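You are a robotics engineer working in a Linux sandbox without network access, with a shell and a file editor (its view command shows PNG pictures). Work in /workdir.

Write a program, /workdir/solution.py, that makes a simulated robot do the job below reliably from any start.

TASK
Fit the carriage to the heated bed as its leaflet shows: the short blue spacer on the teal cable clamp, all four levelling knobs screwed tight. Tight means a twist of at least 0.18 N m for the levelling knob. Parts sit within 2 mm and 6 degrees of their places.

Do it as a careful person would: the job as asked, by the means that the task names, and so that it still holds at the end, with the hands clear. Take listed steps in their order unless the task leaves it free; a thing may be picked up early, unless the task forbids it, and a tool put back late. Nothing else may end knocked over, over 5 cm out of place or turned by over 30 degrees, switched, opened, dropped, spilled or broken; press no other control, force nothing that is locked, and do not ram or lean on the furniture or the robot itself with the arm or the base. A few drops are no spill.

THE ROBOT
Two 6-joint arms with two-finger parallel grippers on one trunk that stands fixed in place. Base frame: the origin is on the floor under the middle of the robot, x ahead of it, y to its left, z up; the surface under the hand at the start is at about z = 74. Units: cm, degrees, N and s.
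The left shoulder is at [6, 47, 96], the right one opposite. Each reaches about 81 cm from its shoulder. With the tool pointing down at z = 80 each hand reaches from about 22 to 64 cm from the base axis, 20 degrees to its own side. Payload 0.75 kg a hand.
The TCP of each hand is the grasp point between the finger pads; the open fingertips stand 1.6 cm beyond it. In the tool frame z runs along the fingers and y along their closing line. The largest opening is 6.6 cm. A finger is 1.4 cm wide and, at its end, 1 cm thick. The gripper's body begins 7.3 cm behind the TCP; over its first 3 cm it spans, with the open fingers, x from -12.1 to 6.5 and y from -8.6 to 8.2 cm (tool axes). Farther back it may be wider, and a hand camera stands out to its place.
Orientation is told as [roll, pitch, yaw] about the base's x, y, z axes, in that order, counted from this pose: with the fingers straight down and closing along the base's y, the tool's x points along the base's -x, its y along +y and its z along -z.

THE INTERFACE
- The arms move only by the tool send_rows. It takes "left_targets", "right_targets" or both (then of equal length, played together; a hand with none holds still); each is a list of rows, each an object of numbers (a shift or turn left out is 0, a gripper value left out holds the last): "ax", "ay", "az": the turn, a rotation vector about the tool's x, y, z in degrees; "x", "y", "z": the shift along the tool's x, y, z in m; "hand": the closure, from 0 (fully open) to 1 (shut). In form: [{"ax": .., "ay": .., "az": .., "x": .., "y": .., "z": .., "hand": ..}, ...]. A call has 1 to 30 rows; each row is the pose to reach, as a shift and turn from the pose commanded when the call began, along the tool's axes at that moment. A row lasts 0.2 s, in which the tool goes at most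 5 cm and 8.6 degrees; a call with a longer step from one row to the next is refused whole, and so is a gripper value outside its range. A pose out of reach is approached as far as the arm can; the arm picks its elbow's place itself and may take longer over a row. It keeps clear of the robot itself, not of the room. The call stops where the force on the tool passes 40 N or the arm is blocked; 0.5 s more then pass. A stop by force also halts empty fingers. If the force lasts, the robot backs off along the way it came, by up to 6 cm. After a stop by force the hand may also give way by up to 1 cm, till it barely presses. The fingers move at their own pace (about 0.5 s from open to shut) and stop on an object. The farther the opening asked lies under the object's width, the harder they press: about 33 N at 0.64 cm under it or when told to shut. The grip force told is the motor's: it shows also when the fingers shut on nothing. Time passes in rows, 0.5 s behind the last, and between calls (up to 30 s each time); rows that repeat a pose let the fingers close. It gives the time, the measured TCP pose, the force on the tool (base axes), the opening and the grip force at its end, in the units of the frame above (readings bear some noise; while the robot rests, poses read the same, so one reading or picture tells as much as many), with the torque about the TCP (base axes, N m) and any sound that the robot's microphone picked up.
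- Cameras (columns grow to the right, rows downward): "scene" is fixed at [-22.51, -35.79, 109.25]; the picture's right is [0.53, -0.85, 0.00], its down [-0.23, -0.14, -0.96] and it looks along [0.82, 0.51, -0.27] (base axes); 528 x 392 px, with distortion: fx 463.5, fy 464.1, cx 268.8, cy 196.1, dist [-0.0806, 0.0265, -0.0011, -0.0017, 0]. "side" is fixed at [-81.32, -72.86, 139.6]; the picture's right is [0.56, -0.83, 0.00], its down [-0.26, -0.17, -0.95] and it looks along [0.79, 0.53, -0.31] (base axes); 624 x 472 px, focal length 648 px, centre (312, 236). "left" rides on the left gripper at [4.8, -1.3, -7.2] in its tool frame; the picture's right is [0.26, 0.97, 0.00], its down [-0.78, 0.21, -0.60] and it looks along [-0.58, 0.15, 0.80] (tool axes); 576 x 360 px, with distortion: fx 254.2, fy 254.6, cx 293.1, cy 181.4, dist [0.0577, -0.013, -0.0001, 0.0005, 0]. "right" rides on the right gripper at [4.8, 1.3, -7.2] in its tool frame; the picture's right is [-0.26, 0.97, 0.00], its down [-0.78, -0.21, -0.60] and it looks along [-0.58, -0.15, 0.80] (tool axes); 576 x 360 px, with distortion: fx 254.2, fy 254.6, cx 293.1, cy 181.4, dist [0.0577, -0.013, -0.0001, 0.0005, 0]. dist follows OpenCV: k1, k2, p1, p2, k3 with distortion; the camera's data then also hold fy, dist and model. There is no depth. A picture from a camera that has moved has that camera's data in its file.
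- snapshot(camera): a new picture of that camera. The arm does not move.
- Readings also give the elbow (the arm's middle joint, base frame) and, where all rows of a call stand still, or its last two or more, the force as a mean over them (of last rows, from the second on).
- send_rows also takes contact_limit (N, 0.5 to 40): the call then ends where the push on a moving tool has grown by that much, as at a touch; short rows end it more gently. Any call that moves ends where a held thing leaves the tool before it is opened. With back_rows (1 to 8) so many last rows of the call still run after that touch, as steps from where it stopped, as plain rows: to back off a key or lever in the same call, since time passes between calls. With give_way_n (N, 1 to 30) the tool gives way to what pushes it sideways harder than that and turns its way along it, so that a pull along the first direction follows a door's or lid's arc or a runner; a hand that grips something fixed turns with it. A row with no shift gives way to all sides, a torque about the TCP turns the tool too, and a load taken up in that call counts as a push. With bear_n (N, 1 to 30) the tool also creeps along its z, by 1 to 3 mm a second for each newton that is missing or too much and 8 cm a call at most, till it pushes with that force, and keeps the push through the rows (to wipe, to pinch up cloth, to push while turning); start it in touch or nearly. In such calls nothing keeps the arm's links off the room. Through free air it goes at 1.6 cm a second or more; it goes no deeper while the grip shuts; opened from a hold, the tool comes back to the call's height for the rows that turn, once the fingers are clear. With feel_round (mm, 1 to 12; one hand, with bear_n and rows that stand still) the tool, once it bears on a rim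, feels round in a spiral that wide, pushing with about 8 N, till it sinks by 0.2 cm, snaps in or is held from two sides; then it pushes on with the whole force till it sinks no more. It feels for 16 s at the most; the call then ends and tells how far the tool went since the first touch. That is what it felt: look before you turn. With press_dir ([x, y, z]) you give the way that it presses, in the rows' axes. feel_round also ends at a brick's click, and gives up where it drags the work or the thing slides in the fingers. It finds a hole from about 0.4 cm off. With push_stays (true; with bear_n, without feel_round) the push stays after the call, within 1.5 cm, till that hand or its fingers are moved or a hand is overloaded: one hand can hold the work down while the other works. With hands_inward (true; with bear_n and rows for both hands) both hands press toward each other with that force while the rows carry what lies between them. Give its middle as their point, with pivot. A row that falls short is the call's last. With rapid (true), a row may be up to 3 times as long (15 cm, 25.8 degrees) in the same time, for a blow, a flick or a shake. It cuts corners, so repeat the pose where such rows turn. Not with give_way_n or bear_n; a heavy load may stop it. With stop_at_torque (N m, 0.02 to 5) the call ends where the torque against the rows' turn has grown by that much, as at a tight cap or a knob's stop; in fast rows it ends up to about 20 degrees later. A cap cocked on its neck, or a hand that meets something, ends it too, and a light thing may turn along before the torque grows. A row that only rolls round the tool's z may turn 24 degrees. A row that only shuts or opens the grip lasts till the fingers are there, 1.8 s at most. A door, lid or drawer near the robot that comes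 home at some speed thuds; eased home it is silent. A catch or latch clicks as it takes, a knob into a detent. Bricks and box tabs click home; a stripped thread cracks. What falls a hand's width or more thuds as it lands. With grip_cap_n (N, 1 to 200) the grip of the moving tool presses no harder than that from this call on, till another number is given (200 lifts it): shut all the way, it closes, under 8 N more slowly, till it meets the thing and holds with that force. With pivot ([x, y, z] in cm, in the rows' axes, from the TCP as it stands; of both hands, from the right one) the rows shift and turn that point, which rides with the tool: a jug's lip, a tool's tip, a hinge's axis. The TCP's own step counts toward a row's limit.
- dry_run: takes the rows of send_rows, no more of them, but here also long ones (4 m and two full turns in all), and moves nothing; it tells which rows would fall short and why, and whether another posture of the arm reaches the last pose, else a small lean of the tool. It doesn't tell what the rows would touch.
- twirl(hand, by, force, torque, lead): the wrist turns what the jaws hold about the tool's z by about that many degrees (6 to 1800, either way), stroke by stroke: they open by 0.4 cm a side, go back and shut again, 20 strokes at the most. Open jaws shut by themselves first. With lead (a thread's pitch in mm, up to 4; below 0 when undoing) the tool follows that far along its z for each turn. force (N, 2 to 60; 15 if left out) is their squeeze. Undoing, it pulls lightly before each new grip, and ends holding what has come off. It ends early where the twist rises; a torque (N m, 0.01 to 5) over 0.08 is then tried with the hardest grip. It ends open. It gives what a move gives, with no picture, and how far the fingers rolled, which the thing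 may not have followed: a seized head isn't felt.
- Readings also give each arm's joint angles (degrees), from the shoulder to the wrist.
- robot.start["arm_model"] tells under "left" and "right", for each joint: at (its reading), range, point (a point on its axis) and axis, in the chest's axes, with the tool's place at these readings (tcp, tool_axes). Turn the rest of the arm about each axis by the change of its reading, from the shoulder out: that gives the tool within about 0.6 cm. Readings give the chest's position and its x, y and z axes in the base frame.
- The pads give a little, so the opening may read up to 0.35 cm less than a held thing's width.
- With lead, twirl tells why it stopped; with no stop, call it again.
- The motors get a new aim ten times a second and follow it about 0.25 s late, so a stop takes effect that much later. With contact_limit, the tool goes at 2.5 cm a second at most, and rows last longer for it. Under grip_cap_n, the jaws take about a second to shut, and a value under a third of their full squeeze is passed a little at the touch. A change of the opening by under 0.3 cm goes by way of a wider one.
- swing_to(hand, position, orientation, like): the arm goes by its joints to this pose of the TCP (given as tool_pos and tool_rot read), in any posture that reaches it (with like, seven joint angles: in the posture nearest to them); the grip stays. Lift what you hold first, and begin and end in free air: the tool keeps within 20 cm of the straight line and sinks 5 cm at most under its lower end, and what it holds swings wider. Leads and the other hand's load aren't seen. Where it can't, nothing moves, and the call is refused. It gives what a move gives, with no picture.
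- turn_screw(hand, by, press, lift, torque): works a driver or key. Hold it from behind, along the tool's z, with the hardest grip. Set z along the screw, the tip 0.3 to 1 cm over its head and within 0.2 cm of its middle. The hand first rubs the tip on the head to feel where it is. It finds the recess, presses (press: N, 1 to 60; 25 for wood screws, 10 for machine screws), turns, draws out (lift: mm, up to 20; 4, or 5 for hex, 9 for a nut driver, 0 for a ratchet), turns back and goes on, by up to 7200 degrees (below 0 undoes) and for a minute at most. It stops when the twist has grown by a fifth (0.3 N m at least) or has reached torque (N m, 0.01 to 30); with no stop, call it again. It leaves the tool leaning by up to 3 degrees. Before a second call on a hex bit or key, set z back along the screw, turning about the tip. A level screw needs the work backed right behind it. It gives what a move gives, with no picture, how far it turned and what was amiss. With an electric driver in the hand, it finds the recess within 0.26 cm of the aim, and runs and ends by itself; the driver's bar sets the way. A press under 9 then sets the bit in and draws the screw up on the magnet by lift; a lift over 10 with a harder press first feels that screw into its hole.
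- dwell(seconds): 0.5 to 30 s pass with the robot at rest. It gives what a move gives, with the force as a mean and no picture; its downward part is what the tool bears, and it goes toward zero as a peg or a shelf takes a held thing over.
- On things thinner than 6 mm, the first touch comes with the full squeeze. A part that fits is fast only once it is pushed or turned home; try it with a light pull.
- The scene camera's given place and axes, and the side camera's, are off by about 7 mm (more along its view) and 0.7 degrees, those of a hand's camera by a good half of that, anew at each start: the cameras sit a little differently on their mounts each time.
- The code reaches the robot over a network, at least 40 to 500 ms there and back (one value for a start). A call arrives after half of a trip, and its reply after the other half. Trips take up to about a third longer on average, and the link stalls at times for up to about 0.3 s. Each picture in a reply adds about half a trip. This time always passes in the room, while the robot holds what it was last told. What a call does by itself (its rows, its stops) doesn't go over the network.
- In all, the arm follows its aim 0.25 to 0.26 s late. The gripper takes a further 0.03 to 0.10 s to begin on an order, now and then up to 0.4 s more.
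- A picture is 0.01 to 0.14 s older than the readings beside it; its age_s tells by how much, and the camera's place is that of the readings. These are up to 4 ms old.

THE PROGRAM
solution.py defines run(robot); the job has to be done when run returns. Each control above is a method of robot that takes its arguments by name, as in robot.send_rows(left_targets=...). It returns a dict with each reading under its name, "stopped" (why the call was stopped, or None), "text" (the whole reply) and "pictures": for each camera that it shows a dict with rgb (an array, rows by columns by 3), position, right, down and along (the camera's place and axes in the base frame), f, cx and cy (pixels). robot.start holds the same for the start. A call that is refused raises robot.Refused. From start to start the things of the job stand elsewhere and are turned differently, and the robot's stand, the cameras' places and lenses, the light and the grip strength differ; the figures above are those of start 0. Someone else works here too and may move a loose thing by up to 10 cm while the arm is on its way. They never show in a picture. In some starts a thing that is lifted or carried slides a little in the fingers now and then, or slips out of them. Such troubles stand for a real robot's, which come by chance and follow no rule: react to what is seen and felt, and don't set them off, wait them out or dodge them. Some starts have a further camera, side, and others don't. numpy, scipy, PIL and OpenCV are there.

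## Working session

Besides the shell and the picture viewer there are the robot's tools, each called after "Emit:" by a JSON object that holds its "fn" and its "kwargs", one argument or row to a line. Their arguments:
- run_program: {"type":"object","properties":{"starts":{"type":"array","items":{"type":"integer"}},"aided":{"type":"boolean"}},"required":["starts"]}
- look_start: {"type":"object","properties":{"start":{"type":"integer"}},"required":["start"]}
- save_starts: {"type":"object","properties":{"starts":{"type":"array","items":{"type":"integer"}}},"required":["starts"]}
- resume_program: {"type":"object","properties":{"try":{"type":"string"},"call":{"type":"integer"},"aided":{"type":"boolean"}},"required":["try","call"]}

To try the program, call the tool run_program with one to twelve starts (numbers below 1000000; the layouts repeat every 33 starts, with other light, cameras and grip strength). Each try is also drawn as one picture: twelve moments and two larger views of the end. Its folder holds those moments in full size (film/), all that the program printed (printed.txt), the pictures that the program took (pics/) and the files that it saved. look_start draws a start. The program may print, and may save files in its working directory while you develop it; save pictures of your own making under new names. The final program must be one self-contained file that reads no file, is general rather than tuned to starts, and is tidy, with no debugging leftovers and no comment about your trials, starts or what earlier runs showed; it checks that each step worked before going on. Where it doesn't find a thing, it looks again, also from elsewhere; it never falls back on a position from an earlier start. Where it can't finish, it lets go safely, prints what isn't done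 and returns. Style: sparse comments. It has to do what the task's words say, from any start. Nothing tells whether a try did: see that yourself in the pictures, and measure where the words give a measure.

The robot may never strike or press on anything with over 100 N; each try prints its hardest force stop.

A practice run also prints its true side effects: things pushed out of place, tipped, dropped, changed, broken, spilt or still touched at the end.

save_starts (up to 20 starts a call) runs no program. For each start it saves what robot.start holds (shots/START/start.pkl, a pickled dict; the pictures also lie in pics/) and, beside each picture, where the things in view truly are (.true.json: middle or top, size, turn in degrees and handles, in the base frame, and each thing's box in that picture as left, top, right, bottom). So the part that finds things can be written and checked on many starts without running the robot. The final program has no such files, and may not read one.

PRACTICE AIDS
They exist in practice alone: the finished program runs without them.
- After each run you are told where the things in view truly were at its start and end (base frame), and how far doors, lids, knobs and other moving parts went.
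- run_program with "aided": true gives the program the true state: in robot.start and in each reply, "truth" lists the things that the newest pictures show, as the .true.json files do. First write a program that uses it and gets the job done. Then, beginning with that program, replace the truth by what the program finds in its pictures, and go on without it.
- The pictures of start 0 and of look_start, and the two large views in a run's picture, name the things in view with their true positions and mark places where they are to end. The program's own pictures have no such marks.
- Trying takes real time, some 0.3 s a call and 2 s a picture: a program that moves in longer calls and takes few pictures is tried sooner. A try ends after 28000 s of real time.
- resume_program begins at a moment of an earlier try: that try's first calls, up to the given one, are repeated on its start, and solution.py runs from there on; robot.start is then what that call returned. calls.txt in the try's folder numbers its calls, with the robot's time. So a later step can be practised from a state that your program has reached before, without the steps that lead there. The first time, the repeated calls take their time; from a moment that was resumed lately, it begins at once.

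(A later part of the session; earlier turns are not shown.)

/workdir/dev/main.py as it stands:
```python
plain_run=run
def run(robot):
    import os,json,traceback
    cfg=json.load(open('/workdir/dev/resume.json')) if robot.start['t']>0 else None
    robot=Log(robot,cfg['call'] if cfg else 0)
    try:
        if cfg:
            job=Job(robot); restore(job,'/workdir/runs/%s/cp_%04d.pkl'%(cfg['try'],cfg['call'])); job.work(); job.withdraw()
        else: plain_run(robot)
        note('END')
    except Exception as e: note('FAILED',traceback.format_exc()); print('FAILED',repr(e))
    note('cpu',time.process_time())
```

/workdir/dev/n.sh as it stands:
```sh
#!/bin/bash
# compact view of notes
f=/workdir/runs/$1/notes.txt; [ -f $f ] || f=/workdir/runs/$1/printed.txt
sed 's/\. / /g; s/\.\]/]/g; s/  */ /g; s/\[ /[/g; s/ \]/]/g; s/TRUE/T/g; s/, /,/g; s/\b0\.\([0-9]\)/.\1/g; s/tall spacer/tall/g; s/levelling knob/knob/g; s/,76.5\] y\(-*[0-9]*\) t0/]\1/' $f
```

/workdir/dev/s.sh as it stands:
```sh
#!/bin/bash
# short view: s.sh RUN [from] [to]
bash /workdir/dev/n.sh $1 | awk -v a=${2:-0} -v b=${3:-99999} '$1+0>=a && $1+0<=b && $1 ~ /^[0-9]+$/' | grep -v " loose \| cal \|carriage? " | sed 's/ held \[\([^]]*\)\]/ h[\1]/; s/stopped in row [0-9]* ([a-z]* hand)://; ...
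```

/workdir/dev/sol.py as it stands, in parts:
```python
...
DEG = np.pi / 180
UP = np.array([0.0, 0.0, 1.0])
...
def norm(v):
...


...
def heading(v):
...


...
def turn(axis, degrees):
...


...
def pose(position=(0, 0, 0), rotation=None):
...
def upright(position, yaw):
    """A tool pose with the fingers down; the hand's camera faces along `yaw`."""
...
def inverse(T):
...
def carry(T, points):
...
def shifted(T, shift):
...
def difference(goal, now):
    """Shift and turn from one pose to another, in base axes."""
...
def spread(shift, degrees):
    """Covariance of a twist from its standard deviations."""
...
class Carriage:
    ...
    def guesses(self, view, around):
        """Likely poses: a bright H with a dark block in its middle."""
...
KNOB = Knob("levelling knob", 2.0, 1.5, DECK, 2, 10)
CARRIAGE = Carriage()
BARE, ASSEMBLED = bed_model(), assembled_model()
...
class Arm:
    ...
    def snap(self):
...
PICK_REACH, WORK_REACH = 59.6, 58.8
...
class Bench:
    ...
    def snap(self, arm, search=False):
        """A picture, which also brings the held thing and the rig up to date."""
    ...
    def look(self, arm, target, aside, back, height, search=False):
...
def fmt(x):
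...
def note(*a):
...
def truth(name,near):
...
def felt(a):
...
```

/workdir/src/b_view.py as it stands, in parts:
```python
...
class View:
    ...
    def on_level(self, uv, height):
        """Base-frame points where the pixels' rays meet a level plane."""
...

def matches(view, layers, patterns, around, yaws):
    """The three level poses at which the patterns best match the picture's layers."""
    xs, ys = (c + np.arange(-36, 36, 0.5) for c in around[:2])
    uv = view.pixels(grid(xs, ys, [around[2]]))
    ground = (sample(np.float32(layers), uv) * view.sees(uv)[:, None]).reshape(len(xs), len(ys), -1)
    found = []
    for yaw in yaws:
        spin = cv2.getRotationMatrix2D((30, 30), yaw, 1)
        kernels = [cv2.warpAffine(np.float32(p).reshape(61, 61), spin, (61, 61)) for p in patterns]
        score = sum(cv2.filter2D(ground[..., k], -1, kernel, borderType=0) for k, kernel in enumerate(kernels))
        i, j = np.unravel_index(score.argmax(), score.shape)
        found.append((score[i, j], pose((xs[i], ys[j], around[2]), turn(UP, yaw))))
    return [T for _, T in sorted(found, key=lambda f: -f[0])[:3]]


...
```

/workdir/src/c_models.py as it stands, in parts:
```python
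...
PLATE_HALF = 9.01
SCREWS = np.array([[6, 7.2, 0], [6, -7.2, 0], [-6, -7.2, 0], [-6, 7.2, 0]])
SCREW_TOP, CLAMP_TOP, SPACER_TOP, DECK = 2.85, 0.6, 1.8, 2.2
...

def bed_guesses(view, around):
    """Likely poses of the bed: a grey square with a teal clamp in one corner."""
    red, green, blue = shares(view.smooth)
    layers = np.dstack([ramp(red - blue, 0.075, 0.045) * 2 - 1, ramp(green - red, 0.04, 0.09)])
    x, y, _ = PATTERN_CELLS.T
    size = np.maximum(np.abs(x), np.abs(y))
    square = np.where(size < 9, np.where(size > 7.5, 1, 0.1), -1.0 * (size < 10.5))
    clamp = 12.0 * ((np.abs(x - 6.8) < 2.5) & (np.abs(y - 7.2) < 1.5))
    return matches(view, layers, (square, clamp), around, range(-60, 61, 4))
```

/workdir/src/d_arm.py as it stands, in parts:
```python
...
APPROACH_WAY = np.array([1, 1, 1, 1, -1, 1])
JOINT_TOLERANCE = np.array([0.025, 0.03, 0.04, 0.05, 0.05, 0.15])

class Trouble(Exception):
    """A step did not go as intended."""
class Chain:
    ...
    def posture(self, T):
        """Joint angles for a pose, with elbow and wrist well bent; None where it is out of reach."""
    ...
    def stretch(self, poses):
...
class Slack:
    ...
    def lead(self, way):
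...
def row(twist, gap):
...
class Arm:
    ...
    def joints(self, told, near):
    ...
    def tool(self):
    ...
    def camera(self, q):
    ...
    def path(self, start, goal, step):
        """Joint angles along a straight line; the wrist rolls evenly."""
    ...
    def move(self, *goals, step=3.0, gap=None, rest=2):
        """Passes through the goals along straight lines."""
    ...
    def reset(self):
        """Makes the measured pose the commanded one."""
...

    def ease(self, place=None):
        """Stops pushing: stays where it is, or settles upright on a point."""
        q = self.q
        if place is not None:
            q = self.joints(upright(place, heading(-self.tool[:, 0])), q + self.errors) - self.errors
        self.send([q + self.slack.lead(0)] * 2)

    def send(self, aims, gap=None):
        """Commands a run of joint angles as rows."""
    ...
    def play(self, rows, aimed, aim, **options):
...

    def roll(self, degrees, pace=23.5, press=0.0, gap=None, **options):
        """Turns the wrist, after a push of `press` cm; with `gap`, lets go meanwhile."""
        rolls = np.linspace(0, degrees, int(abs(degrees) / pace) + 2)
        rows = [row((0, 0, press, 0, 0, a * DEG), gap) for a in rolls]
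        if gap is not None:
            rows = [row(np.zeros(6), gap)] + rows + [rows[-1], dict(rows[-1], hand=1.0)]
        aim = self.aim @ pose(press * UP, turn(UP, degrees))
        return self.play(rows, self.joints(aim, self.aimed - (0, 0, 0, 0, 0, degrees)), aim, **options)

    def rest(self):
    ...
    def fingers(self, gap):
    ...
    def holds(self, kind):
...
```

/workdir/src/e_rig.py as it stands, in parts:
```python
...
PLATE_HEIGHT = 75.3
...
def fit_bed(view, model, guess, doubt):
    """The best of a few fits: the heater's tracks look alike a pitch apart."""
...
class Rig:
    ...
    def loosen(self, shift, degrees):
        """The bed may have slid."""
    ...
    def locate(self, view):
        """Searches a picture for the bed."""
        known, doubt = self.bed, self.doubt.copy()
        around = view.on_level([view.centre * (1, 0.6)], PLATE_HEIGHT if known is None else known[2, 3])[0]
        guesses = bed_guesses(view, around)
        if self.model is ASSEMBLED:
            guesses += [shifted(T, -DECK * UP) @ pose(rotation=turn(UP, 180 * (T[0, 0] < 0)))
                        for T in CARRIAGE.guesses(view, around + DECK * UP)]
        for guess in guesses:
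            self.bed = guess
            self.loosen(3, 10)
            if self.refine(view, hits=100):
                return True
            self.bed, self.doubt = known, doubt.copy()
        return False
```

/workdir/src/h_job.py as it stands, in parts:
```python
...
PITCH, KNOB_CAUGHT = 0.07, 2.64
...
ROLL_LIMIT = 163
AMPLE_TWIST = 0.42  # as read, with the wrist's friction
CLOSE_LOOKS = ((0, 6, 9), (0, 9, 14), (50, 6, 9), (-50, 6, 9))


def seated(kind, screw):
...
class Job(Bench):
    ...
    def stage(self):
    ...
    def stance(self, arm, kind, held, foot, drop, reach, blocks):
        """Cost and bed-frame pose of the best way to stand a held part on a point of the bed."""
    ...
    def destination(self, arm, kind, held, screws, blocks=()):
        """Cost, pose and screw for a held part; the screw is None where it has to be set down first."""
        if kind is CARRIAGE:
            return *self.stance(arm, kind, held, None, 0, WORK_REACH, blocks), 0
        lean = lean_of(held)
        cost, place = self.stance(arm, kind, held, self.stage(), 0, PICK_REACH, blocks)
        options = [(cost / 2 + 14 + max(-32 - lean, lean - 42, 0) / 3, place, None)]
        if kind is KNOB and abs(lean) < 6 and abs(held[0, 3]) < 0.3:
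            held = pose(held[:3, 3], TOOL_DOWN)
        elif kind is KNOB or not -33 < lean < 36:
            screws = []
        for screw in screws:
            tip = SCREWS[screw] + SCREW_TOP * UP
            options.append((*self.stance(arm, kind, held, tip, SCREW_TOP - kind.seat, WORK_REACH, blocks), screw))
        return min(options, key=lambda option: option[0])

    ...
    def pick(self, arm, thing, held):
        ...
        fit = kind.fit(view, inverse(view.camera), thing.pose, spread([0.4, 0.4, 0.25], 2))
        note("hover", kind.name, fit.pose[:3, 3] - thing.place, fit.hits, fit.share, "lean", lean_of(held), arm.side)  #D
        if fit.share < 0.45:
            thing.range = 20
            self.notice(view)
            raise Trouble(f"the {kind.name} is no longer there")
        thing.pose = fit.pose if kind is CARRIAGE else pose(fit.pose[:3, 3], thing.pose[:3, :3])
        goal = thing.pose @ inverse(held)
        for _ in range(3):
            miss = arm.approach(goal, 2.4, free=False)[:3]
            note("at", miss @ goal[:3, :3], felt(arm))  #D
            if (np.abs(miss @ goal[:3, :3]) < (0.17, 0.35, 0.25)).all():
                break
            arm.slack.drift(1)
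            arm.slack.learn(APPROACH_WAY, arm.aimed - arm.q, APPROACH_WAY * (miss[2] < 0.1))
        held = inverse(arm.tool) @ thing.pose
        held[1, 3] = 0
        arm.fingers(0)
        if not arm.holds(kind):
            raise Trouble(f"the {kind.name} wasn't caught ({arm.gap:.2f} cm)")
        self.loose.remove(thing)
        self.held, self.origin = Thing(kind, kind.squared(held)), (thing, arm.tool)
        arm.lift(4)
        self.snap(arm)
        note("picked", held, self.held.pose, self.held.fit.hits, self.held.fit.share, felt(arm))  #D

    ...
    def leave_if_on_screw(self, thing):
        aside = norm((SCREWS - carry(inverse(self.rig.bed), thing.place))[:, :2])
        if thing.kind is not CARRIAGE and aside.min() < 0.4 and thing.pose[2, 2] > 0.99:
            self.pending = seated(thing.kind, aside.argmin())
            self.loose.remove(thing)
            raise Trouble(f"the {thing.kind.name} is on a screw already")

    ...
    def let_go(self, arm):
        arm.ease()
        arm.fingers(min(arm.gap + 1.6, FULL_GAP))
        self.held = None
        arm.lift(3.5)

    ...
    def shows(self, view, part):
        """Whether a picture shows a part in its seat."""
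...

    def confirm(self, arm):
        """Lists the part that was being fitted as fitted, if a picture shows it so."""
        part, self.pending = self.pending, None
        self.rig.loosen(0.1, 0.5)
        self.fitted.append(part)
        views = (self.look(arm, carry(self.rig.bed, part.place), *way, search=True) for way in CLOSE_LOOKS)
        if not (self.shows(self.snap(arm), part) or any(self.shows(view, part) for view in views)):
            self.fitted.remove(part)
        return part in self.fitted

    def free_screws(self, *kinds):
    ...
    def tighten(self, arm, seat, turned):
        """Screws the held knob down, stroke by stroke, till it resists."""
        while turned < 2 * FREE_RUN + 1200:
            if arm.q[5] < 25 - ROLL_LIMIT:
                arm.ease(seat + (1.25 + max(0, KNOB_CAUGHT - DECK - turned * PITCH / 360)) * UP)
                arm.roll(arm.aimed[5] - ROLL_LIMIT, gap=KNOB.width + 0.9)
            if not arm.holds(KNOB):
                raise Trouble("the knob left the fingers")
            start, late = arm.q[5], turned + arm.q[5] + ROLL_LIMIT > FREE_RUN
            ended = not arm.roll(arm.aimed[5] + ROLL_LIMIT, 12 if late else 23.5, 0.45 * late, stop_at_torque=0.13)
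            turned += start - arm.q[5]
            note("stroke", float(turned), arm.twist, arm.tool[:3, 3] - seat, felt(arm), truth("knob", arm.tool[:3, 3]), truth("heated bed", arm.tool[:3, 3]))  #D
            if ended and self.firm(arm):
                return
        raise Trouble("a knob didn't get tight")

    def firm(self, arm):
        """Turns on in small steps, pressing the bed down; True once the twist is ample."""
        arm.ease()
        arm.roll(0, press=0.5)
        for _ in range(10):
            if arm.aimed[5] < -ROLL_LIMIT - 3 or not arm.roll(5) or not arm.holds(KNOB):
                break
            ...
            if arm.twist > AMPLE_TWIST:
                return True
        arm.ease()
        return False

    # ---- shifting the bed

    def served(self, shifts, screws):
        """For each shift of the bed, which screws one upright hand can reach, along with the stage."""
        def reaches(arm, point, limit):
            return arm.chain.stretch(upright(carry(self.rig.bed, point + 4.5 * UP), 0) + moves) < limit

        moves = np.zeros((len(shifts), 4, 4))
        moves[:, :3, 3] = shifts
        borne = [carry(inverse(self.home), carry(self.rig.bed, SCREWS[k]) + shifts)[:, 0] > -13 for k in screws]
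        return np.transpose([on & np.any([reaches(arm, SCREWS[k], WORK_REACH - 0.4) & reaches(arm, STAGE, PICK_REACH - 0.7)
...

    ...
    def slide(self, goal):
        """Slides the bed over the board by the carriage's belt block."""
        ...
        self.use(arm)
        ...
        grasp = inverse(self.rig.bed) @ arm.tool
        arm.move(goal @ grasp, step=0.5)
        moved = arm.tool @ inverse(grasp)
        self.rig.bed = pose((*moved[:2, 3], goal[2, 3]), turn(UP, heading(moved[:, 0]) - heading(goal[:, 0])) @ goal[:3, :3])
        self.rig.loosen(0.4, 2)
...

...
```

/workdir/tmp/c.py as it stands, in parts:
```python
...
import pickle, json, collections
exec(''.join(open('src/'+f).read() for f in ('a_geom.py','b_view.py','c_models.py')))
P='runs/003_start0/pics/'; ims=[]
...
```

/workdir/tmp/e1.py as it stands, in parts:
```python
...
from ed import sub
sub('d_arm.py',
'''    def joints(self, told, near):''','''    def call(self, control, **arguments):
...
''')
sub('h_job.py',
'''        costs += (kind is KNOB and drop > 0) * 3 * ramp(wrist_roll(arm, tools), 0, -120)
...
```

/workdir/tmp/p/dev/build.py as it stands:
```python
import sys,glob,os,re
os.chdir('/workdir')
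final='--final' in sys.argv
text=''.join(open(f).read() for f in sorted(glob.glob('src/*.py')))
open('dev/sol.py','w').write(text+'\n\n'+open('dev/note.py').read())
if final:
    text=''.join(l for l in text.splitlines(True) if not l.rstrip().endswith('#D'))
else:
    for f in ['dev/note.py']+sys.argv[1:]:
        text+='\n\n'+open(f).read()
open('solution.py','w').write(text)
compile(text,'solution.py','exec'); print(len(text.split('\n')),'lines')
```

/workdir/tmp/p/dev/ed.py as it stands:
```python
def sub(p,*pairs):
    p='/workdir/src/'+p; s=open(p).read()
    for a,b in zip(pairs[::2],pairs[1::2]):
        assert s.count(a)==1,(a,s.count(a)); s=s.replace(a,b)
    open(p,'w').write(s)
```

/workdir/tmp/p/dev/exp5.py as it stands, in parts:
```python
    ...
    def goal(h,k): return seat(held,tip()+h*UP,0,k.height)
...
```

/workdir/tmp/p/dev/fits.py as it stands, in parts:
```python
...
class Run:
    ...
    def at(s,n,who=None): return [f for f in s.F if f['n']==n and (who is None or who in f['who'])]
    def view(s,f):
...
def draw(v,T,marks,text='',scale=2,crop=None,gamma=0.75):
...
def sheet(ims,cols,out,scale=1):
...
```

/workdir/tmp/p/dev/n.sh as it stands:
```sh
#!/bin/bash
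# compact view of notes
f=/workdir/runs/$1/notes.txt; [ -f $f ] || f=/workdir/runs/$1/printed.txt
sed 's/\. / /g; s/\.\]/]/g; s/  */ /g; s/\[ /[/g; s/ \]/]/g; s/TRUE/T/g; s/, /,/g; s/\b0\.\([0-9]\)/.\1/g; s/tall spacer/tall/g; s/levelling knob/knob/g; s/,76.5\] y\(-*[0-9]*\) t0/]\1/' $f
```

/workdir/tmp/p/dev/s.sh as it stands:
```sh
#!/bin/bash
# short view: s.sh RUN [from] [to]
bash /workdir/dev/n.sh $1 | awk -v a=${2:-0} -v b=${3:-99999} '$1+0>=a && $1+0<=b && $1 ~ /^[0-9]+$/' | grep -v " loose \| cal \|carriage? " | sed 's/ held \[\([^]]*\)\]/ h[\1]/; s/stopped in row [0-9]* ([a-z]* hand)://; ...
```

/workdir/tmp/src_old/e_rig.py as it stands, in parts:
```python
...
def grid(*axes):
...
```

```bash
cd /workdir && W=190 bash dev/s.sh 021_start3 60 125 | grep -v "stroke\| firm\|wider" | head -40; echo ...; W=190 bash dev/s.sh 021_start3 405 470 | grep -v "stroke\| firm\|wider" | head -40
```

```text
 60 107 inspect tall <[43.54 25.75 75.64] z[-.01 -0 1] y-0> [.97 .5 .49 .44 .5 .51 .37] T [43.5,26.0,75.7]
 60 107 plan tall 1.56 left <[.39 0 1] z[0 0 -1] y60>
 63 114 hover tall [.03 .01 .16] 64 .91 lean -.00 left
 64 118 at [.02 -.03 .01] F[3.2,-1.2,2.5] T[.07,.2,.0] gap3.10 
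 67 122 picked <[.36 0 .99] z[0 0 -1] y60> <[.4 .02 .98] z[.03 0 -1] y180> 27 .87 F[-1.1,1.3,-6.3] T[-.09,-.16,.0] gap1.48 
 67 122 destination 1.58 <[-6 7.2 3.75] z[0 0 1] y80> 3
 73 136 offset [.07 -.05 .52] .08 h[.44 0 .92] -2.59 27 .87 bed 119 .98 F [.8 -1.6 3.1] T [35.6,12.8,79.4] y-18 t2 T [41.9,5.5]-90
 75 139 offset [-.06 -.05 -.73] .07 h[.45 .01 .9] -2.87 27 .87 bed 93 .98 F [.3 -1.2 4.6] T [35.5,12.8,78.1] y-18 t2 T [41.9,5.5]-90
 79 143 confirm True tall [-.01 -.06 .21] .08 59 .84 T [35.5,12.7,76.2] T [41.9,5.5]-90
 79 143 CHECKPOINT tall
 84 155 inspect tall <[56.57 6.01 75.63] z[-.03 0 1] y0> [.99 .59 .56 .27 .4 .54 .57] T [56.5,6.3,75.7]
 84 155 plan tall 4.70 left <[.39 0 1.22] z[-.44 0 -.9] y132>
 87 163 hover tall [-.08 -.01 .05] 62 .89 lean 26.00 left
 88 167 at [.19 .11 -.04] F[-1.5,.5,3.9] T[.18,.11,-.05] gap3.18 
 89 171 at [.11 -.05 .16] F[-1.3,1.8,3.3] T[.17,.13,-.01] gap3.18 
 92 174 picked <[.28 0 1.06] z[-.44 -0 -.9] y132> <[.26 -.01 1.02] z[-.61 0 -.79] y180> 19 1.00 F[-2.7,2.2,-4.9] T[-.15,-.09,.02] gap1.51 
 92 174 destination inf None None
 92 174 TROUBLE the tall can't be brought to the bed
 100 189 CHECKPOINT tall
 105 199 inspect tall <[56.55 -1.8 75.57] z[-.03 -.01 1] y-0> [.96 .41 .5 .54 .52 .34 .33] T [56.5,-1.4,75.7]
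 105 199 plan tall 10.30 right <[.39 0 1.26] z[-.53 -0 -.85] y-130>
 108 206 hover tall [-.02 -.02 -.01] 66 .94 lean 32.00 right
 109 211 at [.43 -.01 .21] F[-8.1,-7.1,3.5] T[-.12,.22,-.02] gap3.10 
 110 215 at [-.1 .11 -.03] F[-2.5,-1.1,3.0] T[-.16,.13,.01] gap3.10 
 113 218 picked <[.49 0 1.29] z[-.53 -0 -.85] y-130> <[.47 -.01 1.31] z[-.56 0 -.83] y180> 26 1.00 F[-.3,-1.0,-5.0] T[.12,-.21,.01] gap1.50 
 113 218 destination 7.96 <[6 -7.2 3.75] z[0 0 1] y0> 1
 118 228 offset [.05 .08 .56] .10 h[.48 -.01 1.29] 34.98 25 .96 bed 76 .96 F [.5 1.1 3] T [47.5,-1.6,79.6] y-154 t3 T [41.9,5.5]-90
 120 232 offset [.07 .06 -.1] .09 h[.48 -.01 1.28] 34.99 26 1.00 bed 79 .96 F [-8.1 -7.9 10.6] T [47.5,-1.6,78.9] y-154 t3 T [41.9,5.5]-90
 121 239 STOPPED F[-2.1,-4.1,2.3] T[.13,-.03,.11] gap1.50 ['the right tool went since the first touch: [.0,-.14,-2.7]',' it sank and bears again,or is held from two sides; the commande']
 122 239 offset [.07 -.07 -2.77] .10 h[.49 -.01 1.27] 35.52 18 .69 bed 75 .85 F [-2.1 -4.1 2.3] T [47.5,-1.7,76.2] y-154 t4 T [41.9,5.5]-90
...
 412 877 reset [-.02 -.33 .08 .01 -.1 -.04] F[-.8,1.6,1.7] T[-.06,-.05,-.02] gap5.31 
 413 877 confirm True knob [-.02 -.06 .06] .63 103 .99 T [33.8,.6,78.2] T [41.7,6.2]-103
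 413 877 CHECKPOINT knob
 413 877 slide [-2.24 -4.14 0] left <[0 .39 4.1] z[0 0 -1] y-90>
 424 902 slid [.98 1.18 -0] T [40.5,3.2]-102
 424 902 slide [-.98 -1.18 0] left <[0 .39 4.1] z[-0 0 -1] y-90>
 433 916 slid [.97 1.16 0] T [40.4,3.1]-102
 433 916 slide [-.97 -1.16 0] left <[0 .39 4.1] z[-0 0 -1] y-90>
 442 929 slid [.94 1.15 -0] T [40.4,3.1]-102
 442 929 TROUBLE a screw is out of reach
 448 941 CHECKPOINT knob
 453 952 inspect knob <[59.71 28.28 75.38] z[.01 0 1] y31> [.95 .95 .95 .95 .95] T [59.8,28.6,75.5]
 453 952 plan knob 14.67 left <[.39 0 1.33] z[-.17 0 -.98] y150>
 456 959 hover knob [.01 -.04 .03] 100 .96 lean 10.00 left
 457 963 at [.1 -0 .19] F[.7,.4,2.6] T[.09,.17,-.05] gap5.58 
 460 966 picked <[.29 0 1.14] z[-.17 -0 -.99] y150> <[.27 .01 1.13] z[-.17 0 -.99] y180> 52 .71 F[-.6,.8,-5.8] T[-.1,-.16,-.02] gap3.70 
 460 966 destination 15.69 <[-4.9 0 2.95] z[0 0 1] y-170> None
 466 980 offset [-.15 .03 .3] .16 h[.24 .02 1.16] 9.34 70 .97 bed 101 .82 F [-.7 1.4 2.5] T [35.3,4.3,78.6] T [40.4,3.1]-102
```

View /workdir/runs/021_start3/film.png

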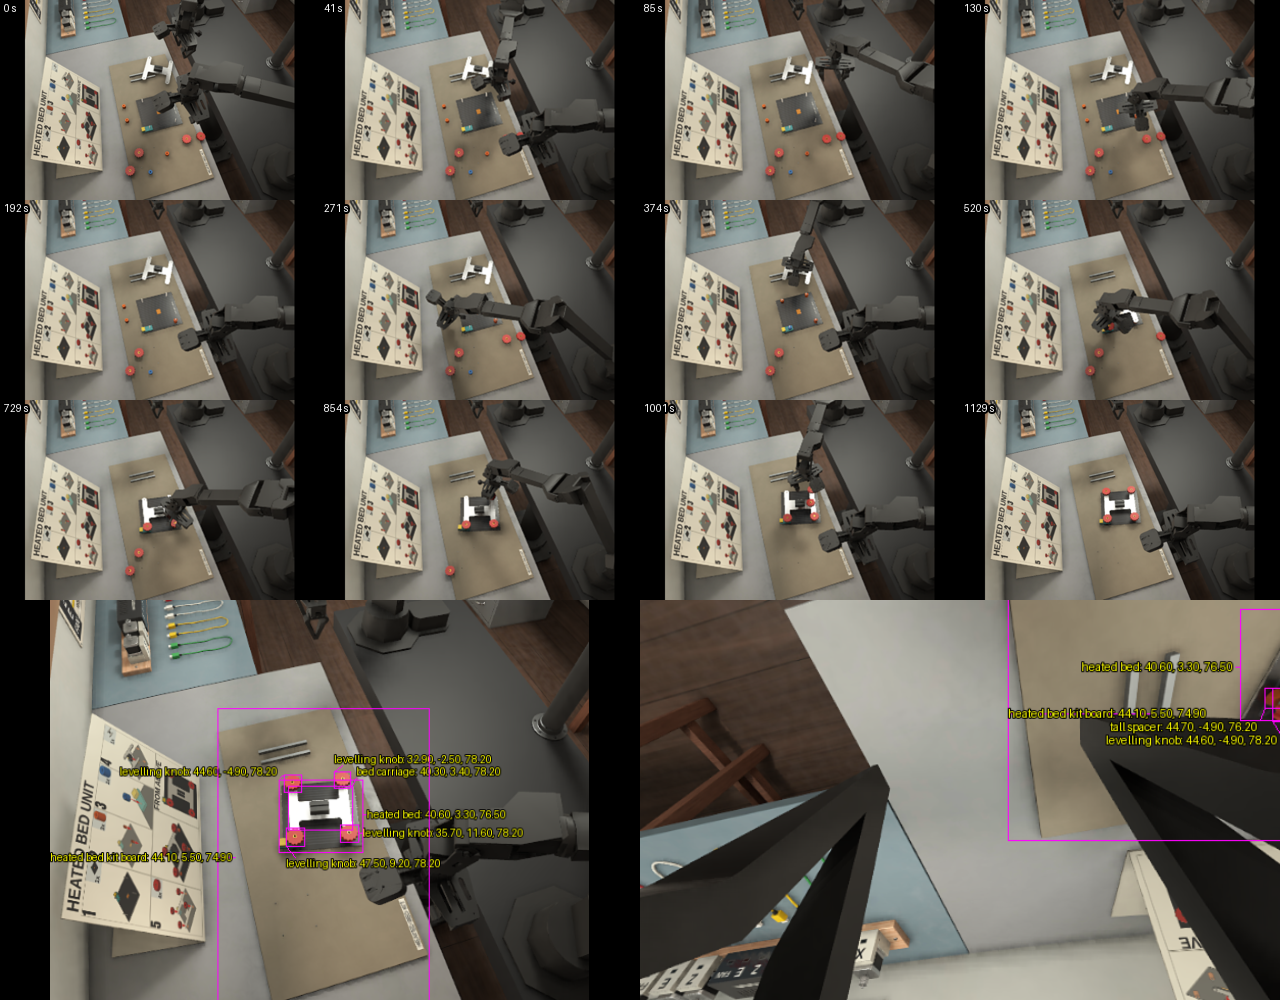

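```bash
cd /workdir && cat > tmp/e2.py <<'EOF'
import sys; sys.path.insert(0,'/workdir/dev')
from ed import sub
sub('d_arm.py',
'''JOINT_TOLERANCE =''','''SHOULDER = np.array([0, 1, 0, 0, 0, 0])
JOINT_TOLERANCE =''',
'''    def ease(self, place=None):
        """Stops pushing: stays where it is, or settles upright on a point."""
        q = self.q
        if place is not None:
            q = self.joints(upright(place, heading(-self.tool[:, 0])), q + self.errors) - self.errors
        self.send([q + self.slack.lead(0)] * 2)
''','''    def ease(self):
        """Stays where it is and stops pushing."""
        self.send([self.q + self.slack.lead(0)] * 2)

    def bear(self, degrees):
        """Bears down from the shoulder, by that much more than its slack."""
        if self.unsure:
            self.reset()
        self.send([self.q + self.slack.lead(SHOULDER) + degrees * SHOULDER] * 2)

    def regrip(self, place, gap, degrees):
        """Lets go, settles upright no lower than a point, rolls and grips again."""
        q = self.joints(upright(place, heading(-self.tool[:, 0])), self.q + self.errors) - self.errors
        self.send([self.q + self.slack.lead(0)] * 3 + [q + self.slack.lead(-SHOULDER)] * 2, gap)
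        self.roll(degrees, then=[{"hand": 1.0}])
''',
'''    def roll(self, degrees, pace=23.5, press=0.0, gap=None, **options):
        """Turns the wrist, after a push of `press` cm; with `gap`, lets go meanwhile."""
        rolls = np.linspace(0, degrees, int(abs(degrees) / pace) + 2)
        rows = [row((0, 0, press, 0, 0, a * DEG), gap) for a in rolls]
        if gap is not None:
            rows = [row(np.zeros(6), gap)] + rows + [rows[-1], dict(rows[-1], hand=1.0)]
        aim = self.aim @ pose(press * UP, turn(UP, degrees))
        return self.play(rows, self.joints(aim, self.aimed - (0, 0, 0, 0, 0, degrees)), aim, **options)
''','''    def roll(self, degrees, pace=23.5, shut=False, **options):
        """Turns the wrist alone; with `shut`, grips at the end."""
        rows = [{"az": float(a)} for a in np.linspace(0, degrees, int(abs(degrees) / pace) + 2)[1:]]
        rows += [rows[-1], dict(rows[-1], hand=1.0)] * shut
        aim = self.aim @ pose(rotation=turn(UP, degrees))
        return self.play(rows, self.joints(aim, self.aimed - (0, 0, 0, 0, 0, degrees)), aim, **options)
''',
'''then=[{"hand": 1.0}])''','''shut=True)''')
sub('b_view.py',
'''    """The three level poses at which the patterns best match the picture's layers."""''',
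'''    """The level poses at which the patterns best match the picture's layers."""''',
'''    return [T for _, T in sorted(found, key=lambda f: -f[0])[:3]]
''','''    scores = np.array([score for score, _ in found])
    peaks = (scores >= np.roll(scores, 1)) & (scores >= np.roll(scores, -1))
    return [found[k][1] for k in np.argsort(-scores) if peaks[k] or scores[k] >= np.sort(scores)[-2]][:4]
''')
sub('c_models.py',
'''def bed_guesses(view, around):''','''def bed_guesses(view, around, yaw):''',
'''around, range(-60, 61, 4))''','''around, yaw + np.arange(-88, 92, 4))''')
sub('e_rig.py',
'''        guesses = bed_guesses(view, around)
        if self.model is ASSEMBLED:
            guesses += [shifted(T, -DECK * UP) @ pose(rotation=turn(UP, 180 * (T[0, 0] < 0)))
                        for T in CARRIAGE.guesses(view, around + DECK * UP)]
        for guess in guesses:
''','''        for guess in bed_guesses(view, around, 0 if known is None else heading(known[:, 0])):
''')
sub('h_job.py',
'''self.stage(), 0, PICK_REACH, blocks)''','''self.stage(), -0.15, PICK_REACH, blocks)''',
'''            options.append((*self.stance(arm, kind, held, tip, SCREW_TOP - kind.seat, WORK_REACH, blocks), screw))
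''','''            drop = SCREW_TOP - kind.seat - 0.2 * (kind is not KNOB)
            options.append((*self.stance(arm, kind, held, tip, drop, WORK_REACH, blocks), screw))
''',
'''            self.pending = seated(thing.kind, aside.argmin())
''','''            if aside.argmin() in self.free_screws(thing.kind):
                self.pending = seated(thing.kind, aside.argmin())
''',
'''                arm.ease(seat + (1.25 + max(0, KNOB_CAUGHT - DECK - turned * PITCH / 360)) * UP)
                arm.roll(arm.aimed[5] - ROLL_LIMIT, gap=KNOB.width + 0.9)
            if not arm.holds(KNOB):
                raise Trouble("the knob left the fingers")
''','''                height = 1.25 + max(0, KNOB_CAUGHT - DECK - turned * PITCH / 360)
                arm.regrip(seat + height * UP, KNOB.width + 0.9, arm.aimed[5] - ROLL_LIMIT)
            if not arm.holds(KNOB):
                raise Trouble("the knob left the fingers")
            arm.bear(0.15)
''',
'''12 if late else 23.5, 0.45 * late, stop_at_torque=0.13)''','''12 if late else 23.5, stop_at_torque=0.13)''',
'''        arm.ease()
        arm.roll(0, press=0.5)
''','''        arm.bear(0.5)
''',
'''                return True
        arm.ease()
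        return False
''','''                return True
        return False
''',
'''        arm.fingers(0)
        arm.ease()
        self.fitted.remove(knob)
''','''        arm.fingers(0)
        self.fitted.remove(knob)
''',
'''    def served(self, shifts, screws):
        """For each shift of the bed, which screws one upright hand can reach, along with the stage."""
        def reaches(arm, point, limit):
            return arm.chain.stretch(upright(carry(self.rig.bed, point + 4.5 * UP), 0) + moves) < limit
''','''    def served(self, bed, shifts, screws):
        """For each shift of the bed, which screws one upright hand can reach, along with the stage."""
        def reaches(arm, point, limit):
            return arm.chain.stretch(upright(carry(bed, point + 4.5 * UP), 0) + moves) < limit
''',
'''carry(self.rig.bed, SCREWS[k]) + shifts)''','''carry(bed, SCREWS[k]) + shifts)''',
'''        for _ in range(3):
            now = self.served(np.zeros((1, 3)), screws)[0]
            if now.any():
                return [k for k, served in zip(screws, now) if served]
            places = carry(self.home, grid(np.arange(-11.5, 1, 0.5), np.arange(-9, 4.1, 0.5), [0]))
            shifts = (places - self.rig.bed[:3, 3]) * (1, 1, 0)
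            doubt = grid((-0.9, 0.9), (-0.9, 0.9), [0])
            count = np.all([self.served(shifts + d, screws) for d in doubt], 0).sum(1)
            costs = norm(shifts) - 30 * (count > 0) - 3 * count
            for thing in self.loose:
                costs += 8 * (np.abs(thing.place - places)[:, :2].max(1) < PLATE_HALF + 2.3)
            self.slide(shifted(self.rig.bed, shifts[costs.argmin()]))
        raise Trouble("a screw is out of reach")
''','''        for last in (False, False, True):
            now = self.served(self.rig.bed, np.zeros((1, 3)), screws)[0]
            if now.any():
                return [k for k, served in zip(screws, now) if served]
            if last:
                raise Trouble("a screw is out of reach")
            shifts = grid(np.arange(-11.5, 1, 0.5), np.arange(-9, 4.1, 0.5), [0]) @ self.home[:3, :3].T
            places, doubt = self.home[:3, 3] + shifts, grid((-0.9, 0.9), (-0.9, 0.9), [0])
            count = np.all([self.served(self.home, shifts + d, screws) for d in doubt], 0).sum(1)
            costs = norm(places - self.rig.bed[:3, 3]) - 30 * (count > 0) - 3 * count
            for thing in self.loose:
                costs += 8 * (np.abs(thing.place - places)[:, :2].max(1) < PLATE_HALF + 2.3)
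            self.slide(shifted(self.home, shifts[costs.argmin()]))
''',
'''        arm.move(goal @ grasp, step=0.5)
        moved = arm.tool @ inverse(grasp)
''','''        aim = goal @ grasp
        for _ in range(3):
            arm.move(aim, step=0.5)
            miss = difference(goal @ grasp, arm.tool) * (1, 1, 0, 0, 0, 1)
            note("sliding", miss, felt(arm), truth("heated bed", goal[:3, 3]))  #D
            if norm(miss[:2]) < 0.35 or arm.chain.posture(shifted(aim, miss[:3])) is None:
                break
            aim = shifted(aim, np.clip(miss[:3], -1.2, 1.2))
        moved = arm.tool @ inverse(grasp)
''',
''' @ goal[:3, :3])
        self.rig.loosen(0.4, 2)''',''' @ goal[:3, :3])
        self.rig.loosen(0.4, 2)''')
EOF
python3 tmp/e2.py && python3 dev/build.py dev/main.py && cat dev/replay.py && cat > tmp/loc.py <<'EOF'
import sys; sys.path.insert(0,'/workdir/dev')
from fits import *
import time
for a in sys.argv[1:]:
    name,ns=a.split(':'); R=Run(name)
    for n in map(int,ns.split(',')):
        f=R.at(n,'refine')[0]; v=R.view(f)
        tr=[t for t in R.truth[n] if t['name']=='heated bed']
        around=v.on_level([v.centre*(1,.6)],75.3)[0]
        print(n,tr and (tr[0]['centre'],tr[0]['yaw']+90))
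        for g in bed_guesses(v,around,0):
            T=inverse(v.camera)@g
            fit=fit_bed(v,ASSEMBLED,T,spread([3,3,.2],[.5,.5,10]))
            print('   ',fmt(g),fmt(v.camera@fit.pose),fit.hits,fit.strays,fit.count)
EOF
python3 tmp/loc.py 021_start25:328,331,333,335,344
```

```text
2037 lines
import sys; sys.path.insert(0,'/workdir/dev')
from sol import *
import pickle, time
from ana import load
from mont import mont
np.set_printoptions(suppress=True,precision=2,linewidth=200)
class Fake:
    Refused=Exception
    def __init__(s,start): s.start=start; s.pic=start['pictures']
    def snapshot(s,camera): return {'pictures':s.pic}
def views(run):
    L=load(run); rb=Fake(L[0][2]); rig=Rig(rb)
    for i,(n,kw,r) in enumerate(L[1:]):
        if 'left_tool_pos' in r:
            for a in rig.arms: a.read(r)
        if n=='snapshot' and kw['camera'] in('left','right'):
            a=getattr(rig,kw['camera']); rb.pic=r['pictures']; q=a.q.copy(); v=a.snap(); v.n=i+1; v.truth=r.get('truth'); v.dq=v.q-q; v.age=rb.pic[a.side]['age_s']
            yield rig,v
def draw(v,fit=None,k=0,scale=2,T=None,crop=None):
    im=cv2.resize(np.uint8(np.clip(v.rgb,0,255))[:,:,::-1],None,fx=scale,fy=scale,interpolation=cv2.INTER_CUBIC).copy()
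    if fit is not None:
        pts,found,normal,good=fit.marks[k]
        uv=v.project(carry(fit.pose if T is None else T,pts)); e=np.abs(((found-uv)*normal).sum(1))
        for u,g,x in zip(uv,good,e):
            cv2.circle(im,tuple(np.int32((u+.5)*scale)),1,(0,255,0) if g and x<1 else (255,0,255) if g else (255,0,0),-1)
    if crop is not None:
        c,r=crop; x,y=np.int32(np.array(c)*scale); r*=scale
        im=cv2.copyMakeBorder(im,r,r,r,r,0)[y:y+2*r,x:x+2*r]
    return im
def calibrated(run,upto=20,verbose=False):
    done=set(); V=[]; first=[]
    for rig,v in views(run):
        a=v.arm
        if v.n<upto:
            if a.side not in done: rig.adjust_camera(v); done.add(a.side); ok=rig.locate(v)
            else: ok=rig.refine(v)
            first.append(v)
        elif first:
            rig.relearn(first); first=[]
        V.append(v)
    for v in V: v.camera=v.arm.camera(v.q)
    if verbose: print([(i,v.n,v.arm.side[0]) for i,v in enumerate(V)],rig.bed[:3,3],heading(rig.bed[:3,0]),[a.errors for a in rig.arms])
    return rig,V
328 ([39.1, 6.4, 76.5], -48.0)
    <[68.51 19.66 75.3 ] z[0. 0. 1.] y0> <[68.74 19.79 75.6 ] z[-0.01 -0.    1.  ] y4> 51 26 309
    <[39.01  6.66 75.3 ] z[0. 0. 1.] y-48> <[38.82  6.98 75.34] z[-0.   -0.01  1.  ] y-48> 187 8 225
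    <[68.51 19.66 75.3 ] z[0. 0. 1.] y88> <[69.4  19.51 75.39] z[-0.  0.  1.] y91> 55 10 272
    <[39.01  8.66 75.3 ] z[0. 0. 1.] y-64> <[38.82  6.98 75.34] z[-0.   -0.01  1.  ] y-48> 187 8 225
331 ([39.1, 6.4, 76.5], -48.0)
    <[ 68.08 -16.49  75.3 ] z[0. 0. 1.] y0> <[ 68.44 -13.73  75.33] z[-0. -0.  1.] y1> 19 4 370
    <[ 68.08 -16.49  75.3 ] z[0. 0. 1.] y-88> <[ 69.2  -16.83  75.33] z[-0. -0.  1.] y-92> 17 4 306
    <[43.08  3.51 75.3 ] z[0. 0. 1.] y-44> <[42.09  3.35 75.18] z[-0. -0.  1.] y-48> 105 13 340
    <[42.58  3.51 75.3 ] z[0. 0. 1.] y44> <[41.83  3.64 75.26] z[0. 0. 1.] y38> 49 16 304
333 ([39.1, 6.4, 76.5], -48.0)
    <[ 68.05 -15.42  75.3 ] z[0. 0. 1.] y0> <[ 69.46 -13.87  75.31] z[0. 0. 1.] y4> 31 5 419
    <[41.55  4.58 75.3 ] z[0. 0. 1.] y-44> <[40.97  4.7  75.17] z[-0.  0.  1.] y-48> 139 12 337
    <[41.55  4.58 75.3 ] z[0. 0. 1.] y48> <[40.41  4.96 75.8 ] z[-0.01 -0.01  1.  ] y42> 65 14 307
    <[ 68.05 -15.42  75.3 ] z[0. 0. 1.] y-88> <[ 68.05 -16.12  75.35] z[-0.  0.  1.] y-91> 20 5 395
335 ([39.1, 6.4, 76.5], -48.0)
    <[39.12  6.69 75.3 ] z[0. 0. 1.] y-48> <[38.84  6.99 75.31] z[ 0.   -0.01  1.  ] y-48> 221 19 288
    <[39.12  7.19 75.3 ] z[0. 0. 1.] y-52> <[38.84  6.99 75.31] z[ 0.   -0.01  1.  ] y-48> 221 19 288
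    <[39.12  7.19 75.3 ] z[0. 0. 1.] y44> <[38.8   7.1  75.26] z[-0.  0.  1.] y41> 74 5 328
    <[68.12  6.69 75.3 ] z[0. 0. 1.] y0> <[68.45  8.41 75.17] z[ 0.   -0.01  1.  ] y-5> 108 26 474
344 ([39.1, 6.4, 76.5], -48.0)
    <[39.32  6.31 75.3 ] z[0. 0. 1.] y-44> <[38.85  6.82 75.16] z[-0.  0.  1.] y-48> 222 33 292
    <[38.82  6.31 75.3 ] z[0. 0. 1.] y-40> <[38.85  6.82 75.16] z[-0.  0.  1.] y-48> 221 34 291
    <[39.32  6.31 75.3 ] z[0. 0. 1.] y44> <[38.95  6.7  75.15] z[-0.03  0.02  1.  ] y43> 103 50 350
    <[40.32  2.31 75.3 ] z[0. 0. 1.] y-8> <[40.85  2.33 75.25] z[-0. -0.  1.] y-17> 36 10 393
```

```bash
cd /workdir && cat > tmp/loc2.py <<'EOF'
import sys; sys.path.insert(0,'/workdir/dev')
from fits import *
R=Run('021_start25'); ims=[]
for n in (328,331,333,335):
    f=R.at(n,'refine')[0]; v=R.view(f)
    fit=fit_bed(v,ASSEMBLED,inverse(v.camera)@pose((38.84,6.99,75.3),turn(UP,-48)),spread([.3,.3,.2],[.5,.5,2]))
    ims.append(draw(v,fit.pose,fit.marks,'%d %d %d %d'%(n,fit.hits,fit.strays,fit.count)))
sheet(ims,2,'fits.png',.7)
EOF
python3 tmp/loc2.py
```

```text
(no output)
```

View /workdir/tmp/fits.png

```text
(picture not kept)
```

```bash
cd /workdir && cat > tmp/e3.py <<'EOF'
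import sys; sys.path.insert(0,'/workdir/dev')
from ed import sub
sub('b_view.py',
'''def matches(view, layers, patterns, around, yaws):''','''def matches(view, layers, patterns, around, yaws, within=36):''',
'''        i, j = np.unravel_index(score.argmax(), score.shape)
''','''        score[np.maximum.outer(np.abs(xs - around[0]), np.abs(ys - around[1])) > within] = -np.inf
        i, j = np.unravel_index(score.argmax(), score.shape)
''')
sub('c_models.py',
'''def bed_guesses(view, around, yaw):''','''def bed_guesses(view, around, yaw, within):''',
'''yaw + np.arange(-88, 92, 4))''','''yaw + np.arange(-88, 92, 4), within)''')
sub('e_rig.py',
'''        around = view.on_level([view.centre * (1, 0.6)], PLATE_HEIGHT if known is None else known[2, 3])[0]
        for guess in bed_guesses(view, around, 0 if known is None else heading(known[:, 0])):
''','''        if known is None:
            guesses = bed_guesses(view, view.on_level([view.centre * (1, 0.6)], PLATE_HEIGHT)[0], 0, 36)
        else:
            guesses = bed_guesses(view, known[:3, 3], heading(known[:, 0]), 15)
        for guess in guesses:
''')
sub('h_job.py',
'''CLOSE_LOOKS = ((0, 6, 9), (0, 9, 14), (50, 6, 9), (-50, 6, 9))
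''','',
'''        views = (self.look(arm, carry(self.rig.bed, part.place), *way, search=True) for way in CLOSE_LOOKS)
        if not (self.shows(self.snap(arm), part) or any(self.shows(view, part) for view in views)):
''','''        if not any(self.shows(view, part) for view in self.views_of(arm, part)):
''',
'''    def confirm(self, arm):''','''    def views_of(self, arm, part):
        yield self.snap(arm, search=True)
        for aside in (0, 50, -50):
            view = self.look(arm, carry(self.rig.bed, part.place), aside, 6, 9)
            yield view if view.on_bed else self.look(arm, self.rig.bed[:3, 3], aside, 9, 15, search=True)

    def confirm(self, arm):''')
EOF
python3 tmp/e3.py && python3 dev/build.py dev/main.py && sed -i 's/bed_guesses(v,around,0)/bed_guesses(v,np.array([42.3,.5,75.3]),0,15)/' tmp/loc.py && python3 tmp/loc.py 021_start25:328,335,344 && grep -n "def tighten" -A34 src/h_job.py
```

```text
2045 lines
328 ([39.1, 6.4, 76.5], -48.0)
    <[38.8  7.  75.3] z[0. 0. 1.] y-52> <[38.82  6.98 75.34] z[-0.   -0.01  1.  ] y-48> 187 8 225
    <[38.3  7.  75.3] z[0. 0. 1.] y-56> <[38.82  6.98 75.34] z[-0.   -0.01  1.  ] y-48> 187 8 225
    <[41.8 12.  75.3] z[0. 0. 1.] y-88> <[41.67 11.95 75.36] z[0. 0. 1.] y-89> 19 14 209
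    <[41.8  9.  75.3] z[0. 0. 1.] y-80> <[42.49  9.26 75.13] z[-0.  0.  1.] y-75> 14 7 196
335 ([39.1, 6.4, 76.5], -48.0)
    <[38.8  7.  75.3] z[0. 0. 1.] y-48> <[38.84  6.99 75.31] z[ 0.   -0.01  1.  ] y-48> 221 19 288
    <[38.8  7.  75.3] z[0. 0. 1.] y-52> <[38.84  6.99 75.31] z[ 0.   -0.01  1.  ] y-48> 221 19 288
    <[38.8  7.  75.3] z[0. 0. 1.] y44> <[38.8   7.1  75.26] z[-0.    0.01  1.  ] y41> 75 6 328
    <[41.3  6.  75.3] z[0. 0. 1.] y64> <[40.76  5.55 75.29] z[-0.  0.  1.] y62> 34 18 339
344 ([39.1, 6.4, 76.5], -48.0)
    <[39.3  6.5 75.3] z[0. 0. 1.] y-44> <[38.85  6.82 75.16] z[-0.  0.  1.] y-48> 222 33 292
    <[39.3  6.5 75.3] z[0. 0. 1.] y-40> <[38.85  6.82 75.16] z[-0.  0.  1.] y-48> 221 34 291
    <[39.3  6.5 75.3] z[0. 0. 1.] y44> <[38.86  6.81 75.42] z[-0.02  0.02  1.  ] y43> 123 18 354
    <[40.3  2.5 75.3] z[0. 0. 1.] y-8> <[39.85  2.2  75.31] z[0. 0. 1.] y-18> 35 8 360
314:    def tighten(self, arm, seat, turned):
315-        """Screws the held knob down, stroke by stroke, till it resists."""
316-        while turned < 2 * FREE_RUN + 1200:
317-            if arm.q[5] < 25 - ROLL_LIMIT:
318-                height = 1.25 + max(0, KNOB_CAUGHT - DECK - turned * PITCH / 360)
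319-                arm.regrip(seat + height * UP, KNOB.width + 0.9, arm.aimed[5] - ROLL_LIMIT)
320-            if not arm.holds(KNOB):
321-                raise Trouble("the knob left the fingers")
322-            arm.bear(0.15)
323-            start, late = arm.q[5], turned + arm.q[5] + ROLL_LIMIT > FREE_RUN
324-            ended = not arm.roll(arm.aimed[5] + ROLL_LIMIT, 12 if late else 23.5, stop_at_torque=0.13)
325-            turned += start - arm.q[5]
326-            note("stroke", float(turned), arm.twist, arm.tool[:3, 3] - seat, felt(arm), truth("knob", arm.tool[:3, 3]), truth("heated bed", arm.tool[:3, 3]))  #D
327-            if ended and self.firm(arm):
328-                return
329-        raise Trouble("a knob didn't get tight")
330-
331-    def firm(self, arm):
332-        """Turns on in small steps, pressing the bed down; True once the twist is ample."""
333-        arm.bear(0.5)
334-        for _ in range(10):
335-            if arm.aimed[5] < -ROLL_LIMIT - 3 or not arm.roll(5) or not arm.holds(KNOB):
336-                break
337-            note("firm", arm.twist, arm.q[5], arm.aimed[5], felt(arm), truth("knob", arm.tool[:3, 3]), truth("heated bed", arm.tool[:3, 3]))  #D
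338-            if arm.twist > AMPLE_TWIST:
339-                return True
340-        return False
341-
342-    # ---- shifting the bed
343-
344-    def served(self, bed, shifts, screws):
345-        """For each shift of the bed, which screws one upright hand can reach, along with the stage."""
346-        def reaches(arm, point, limit):
347-            return arm.chain.stretch(upright(carry(bed, point + 4.5 * UP), 0) + moves) < limit
348-
```

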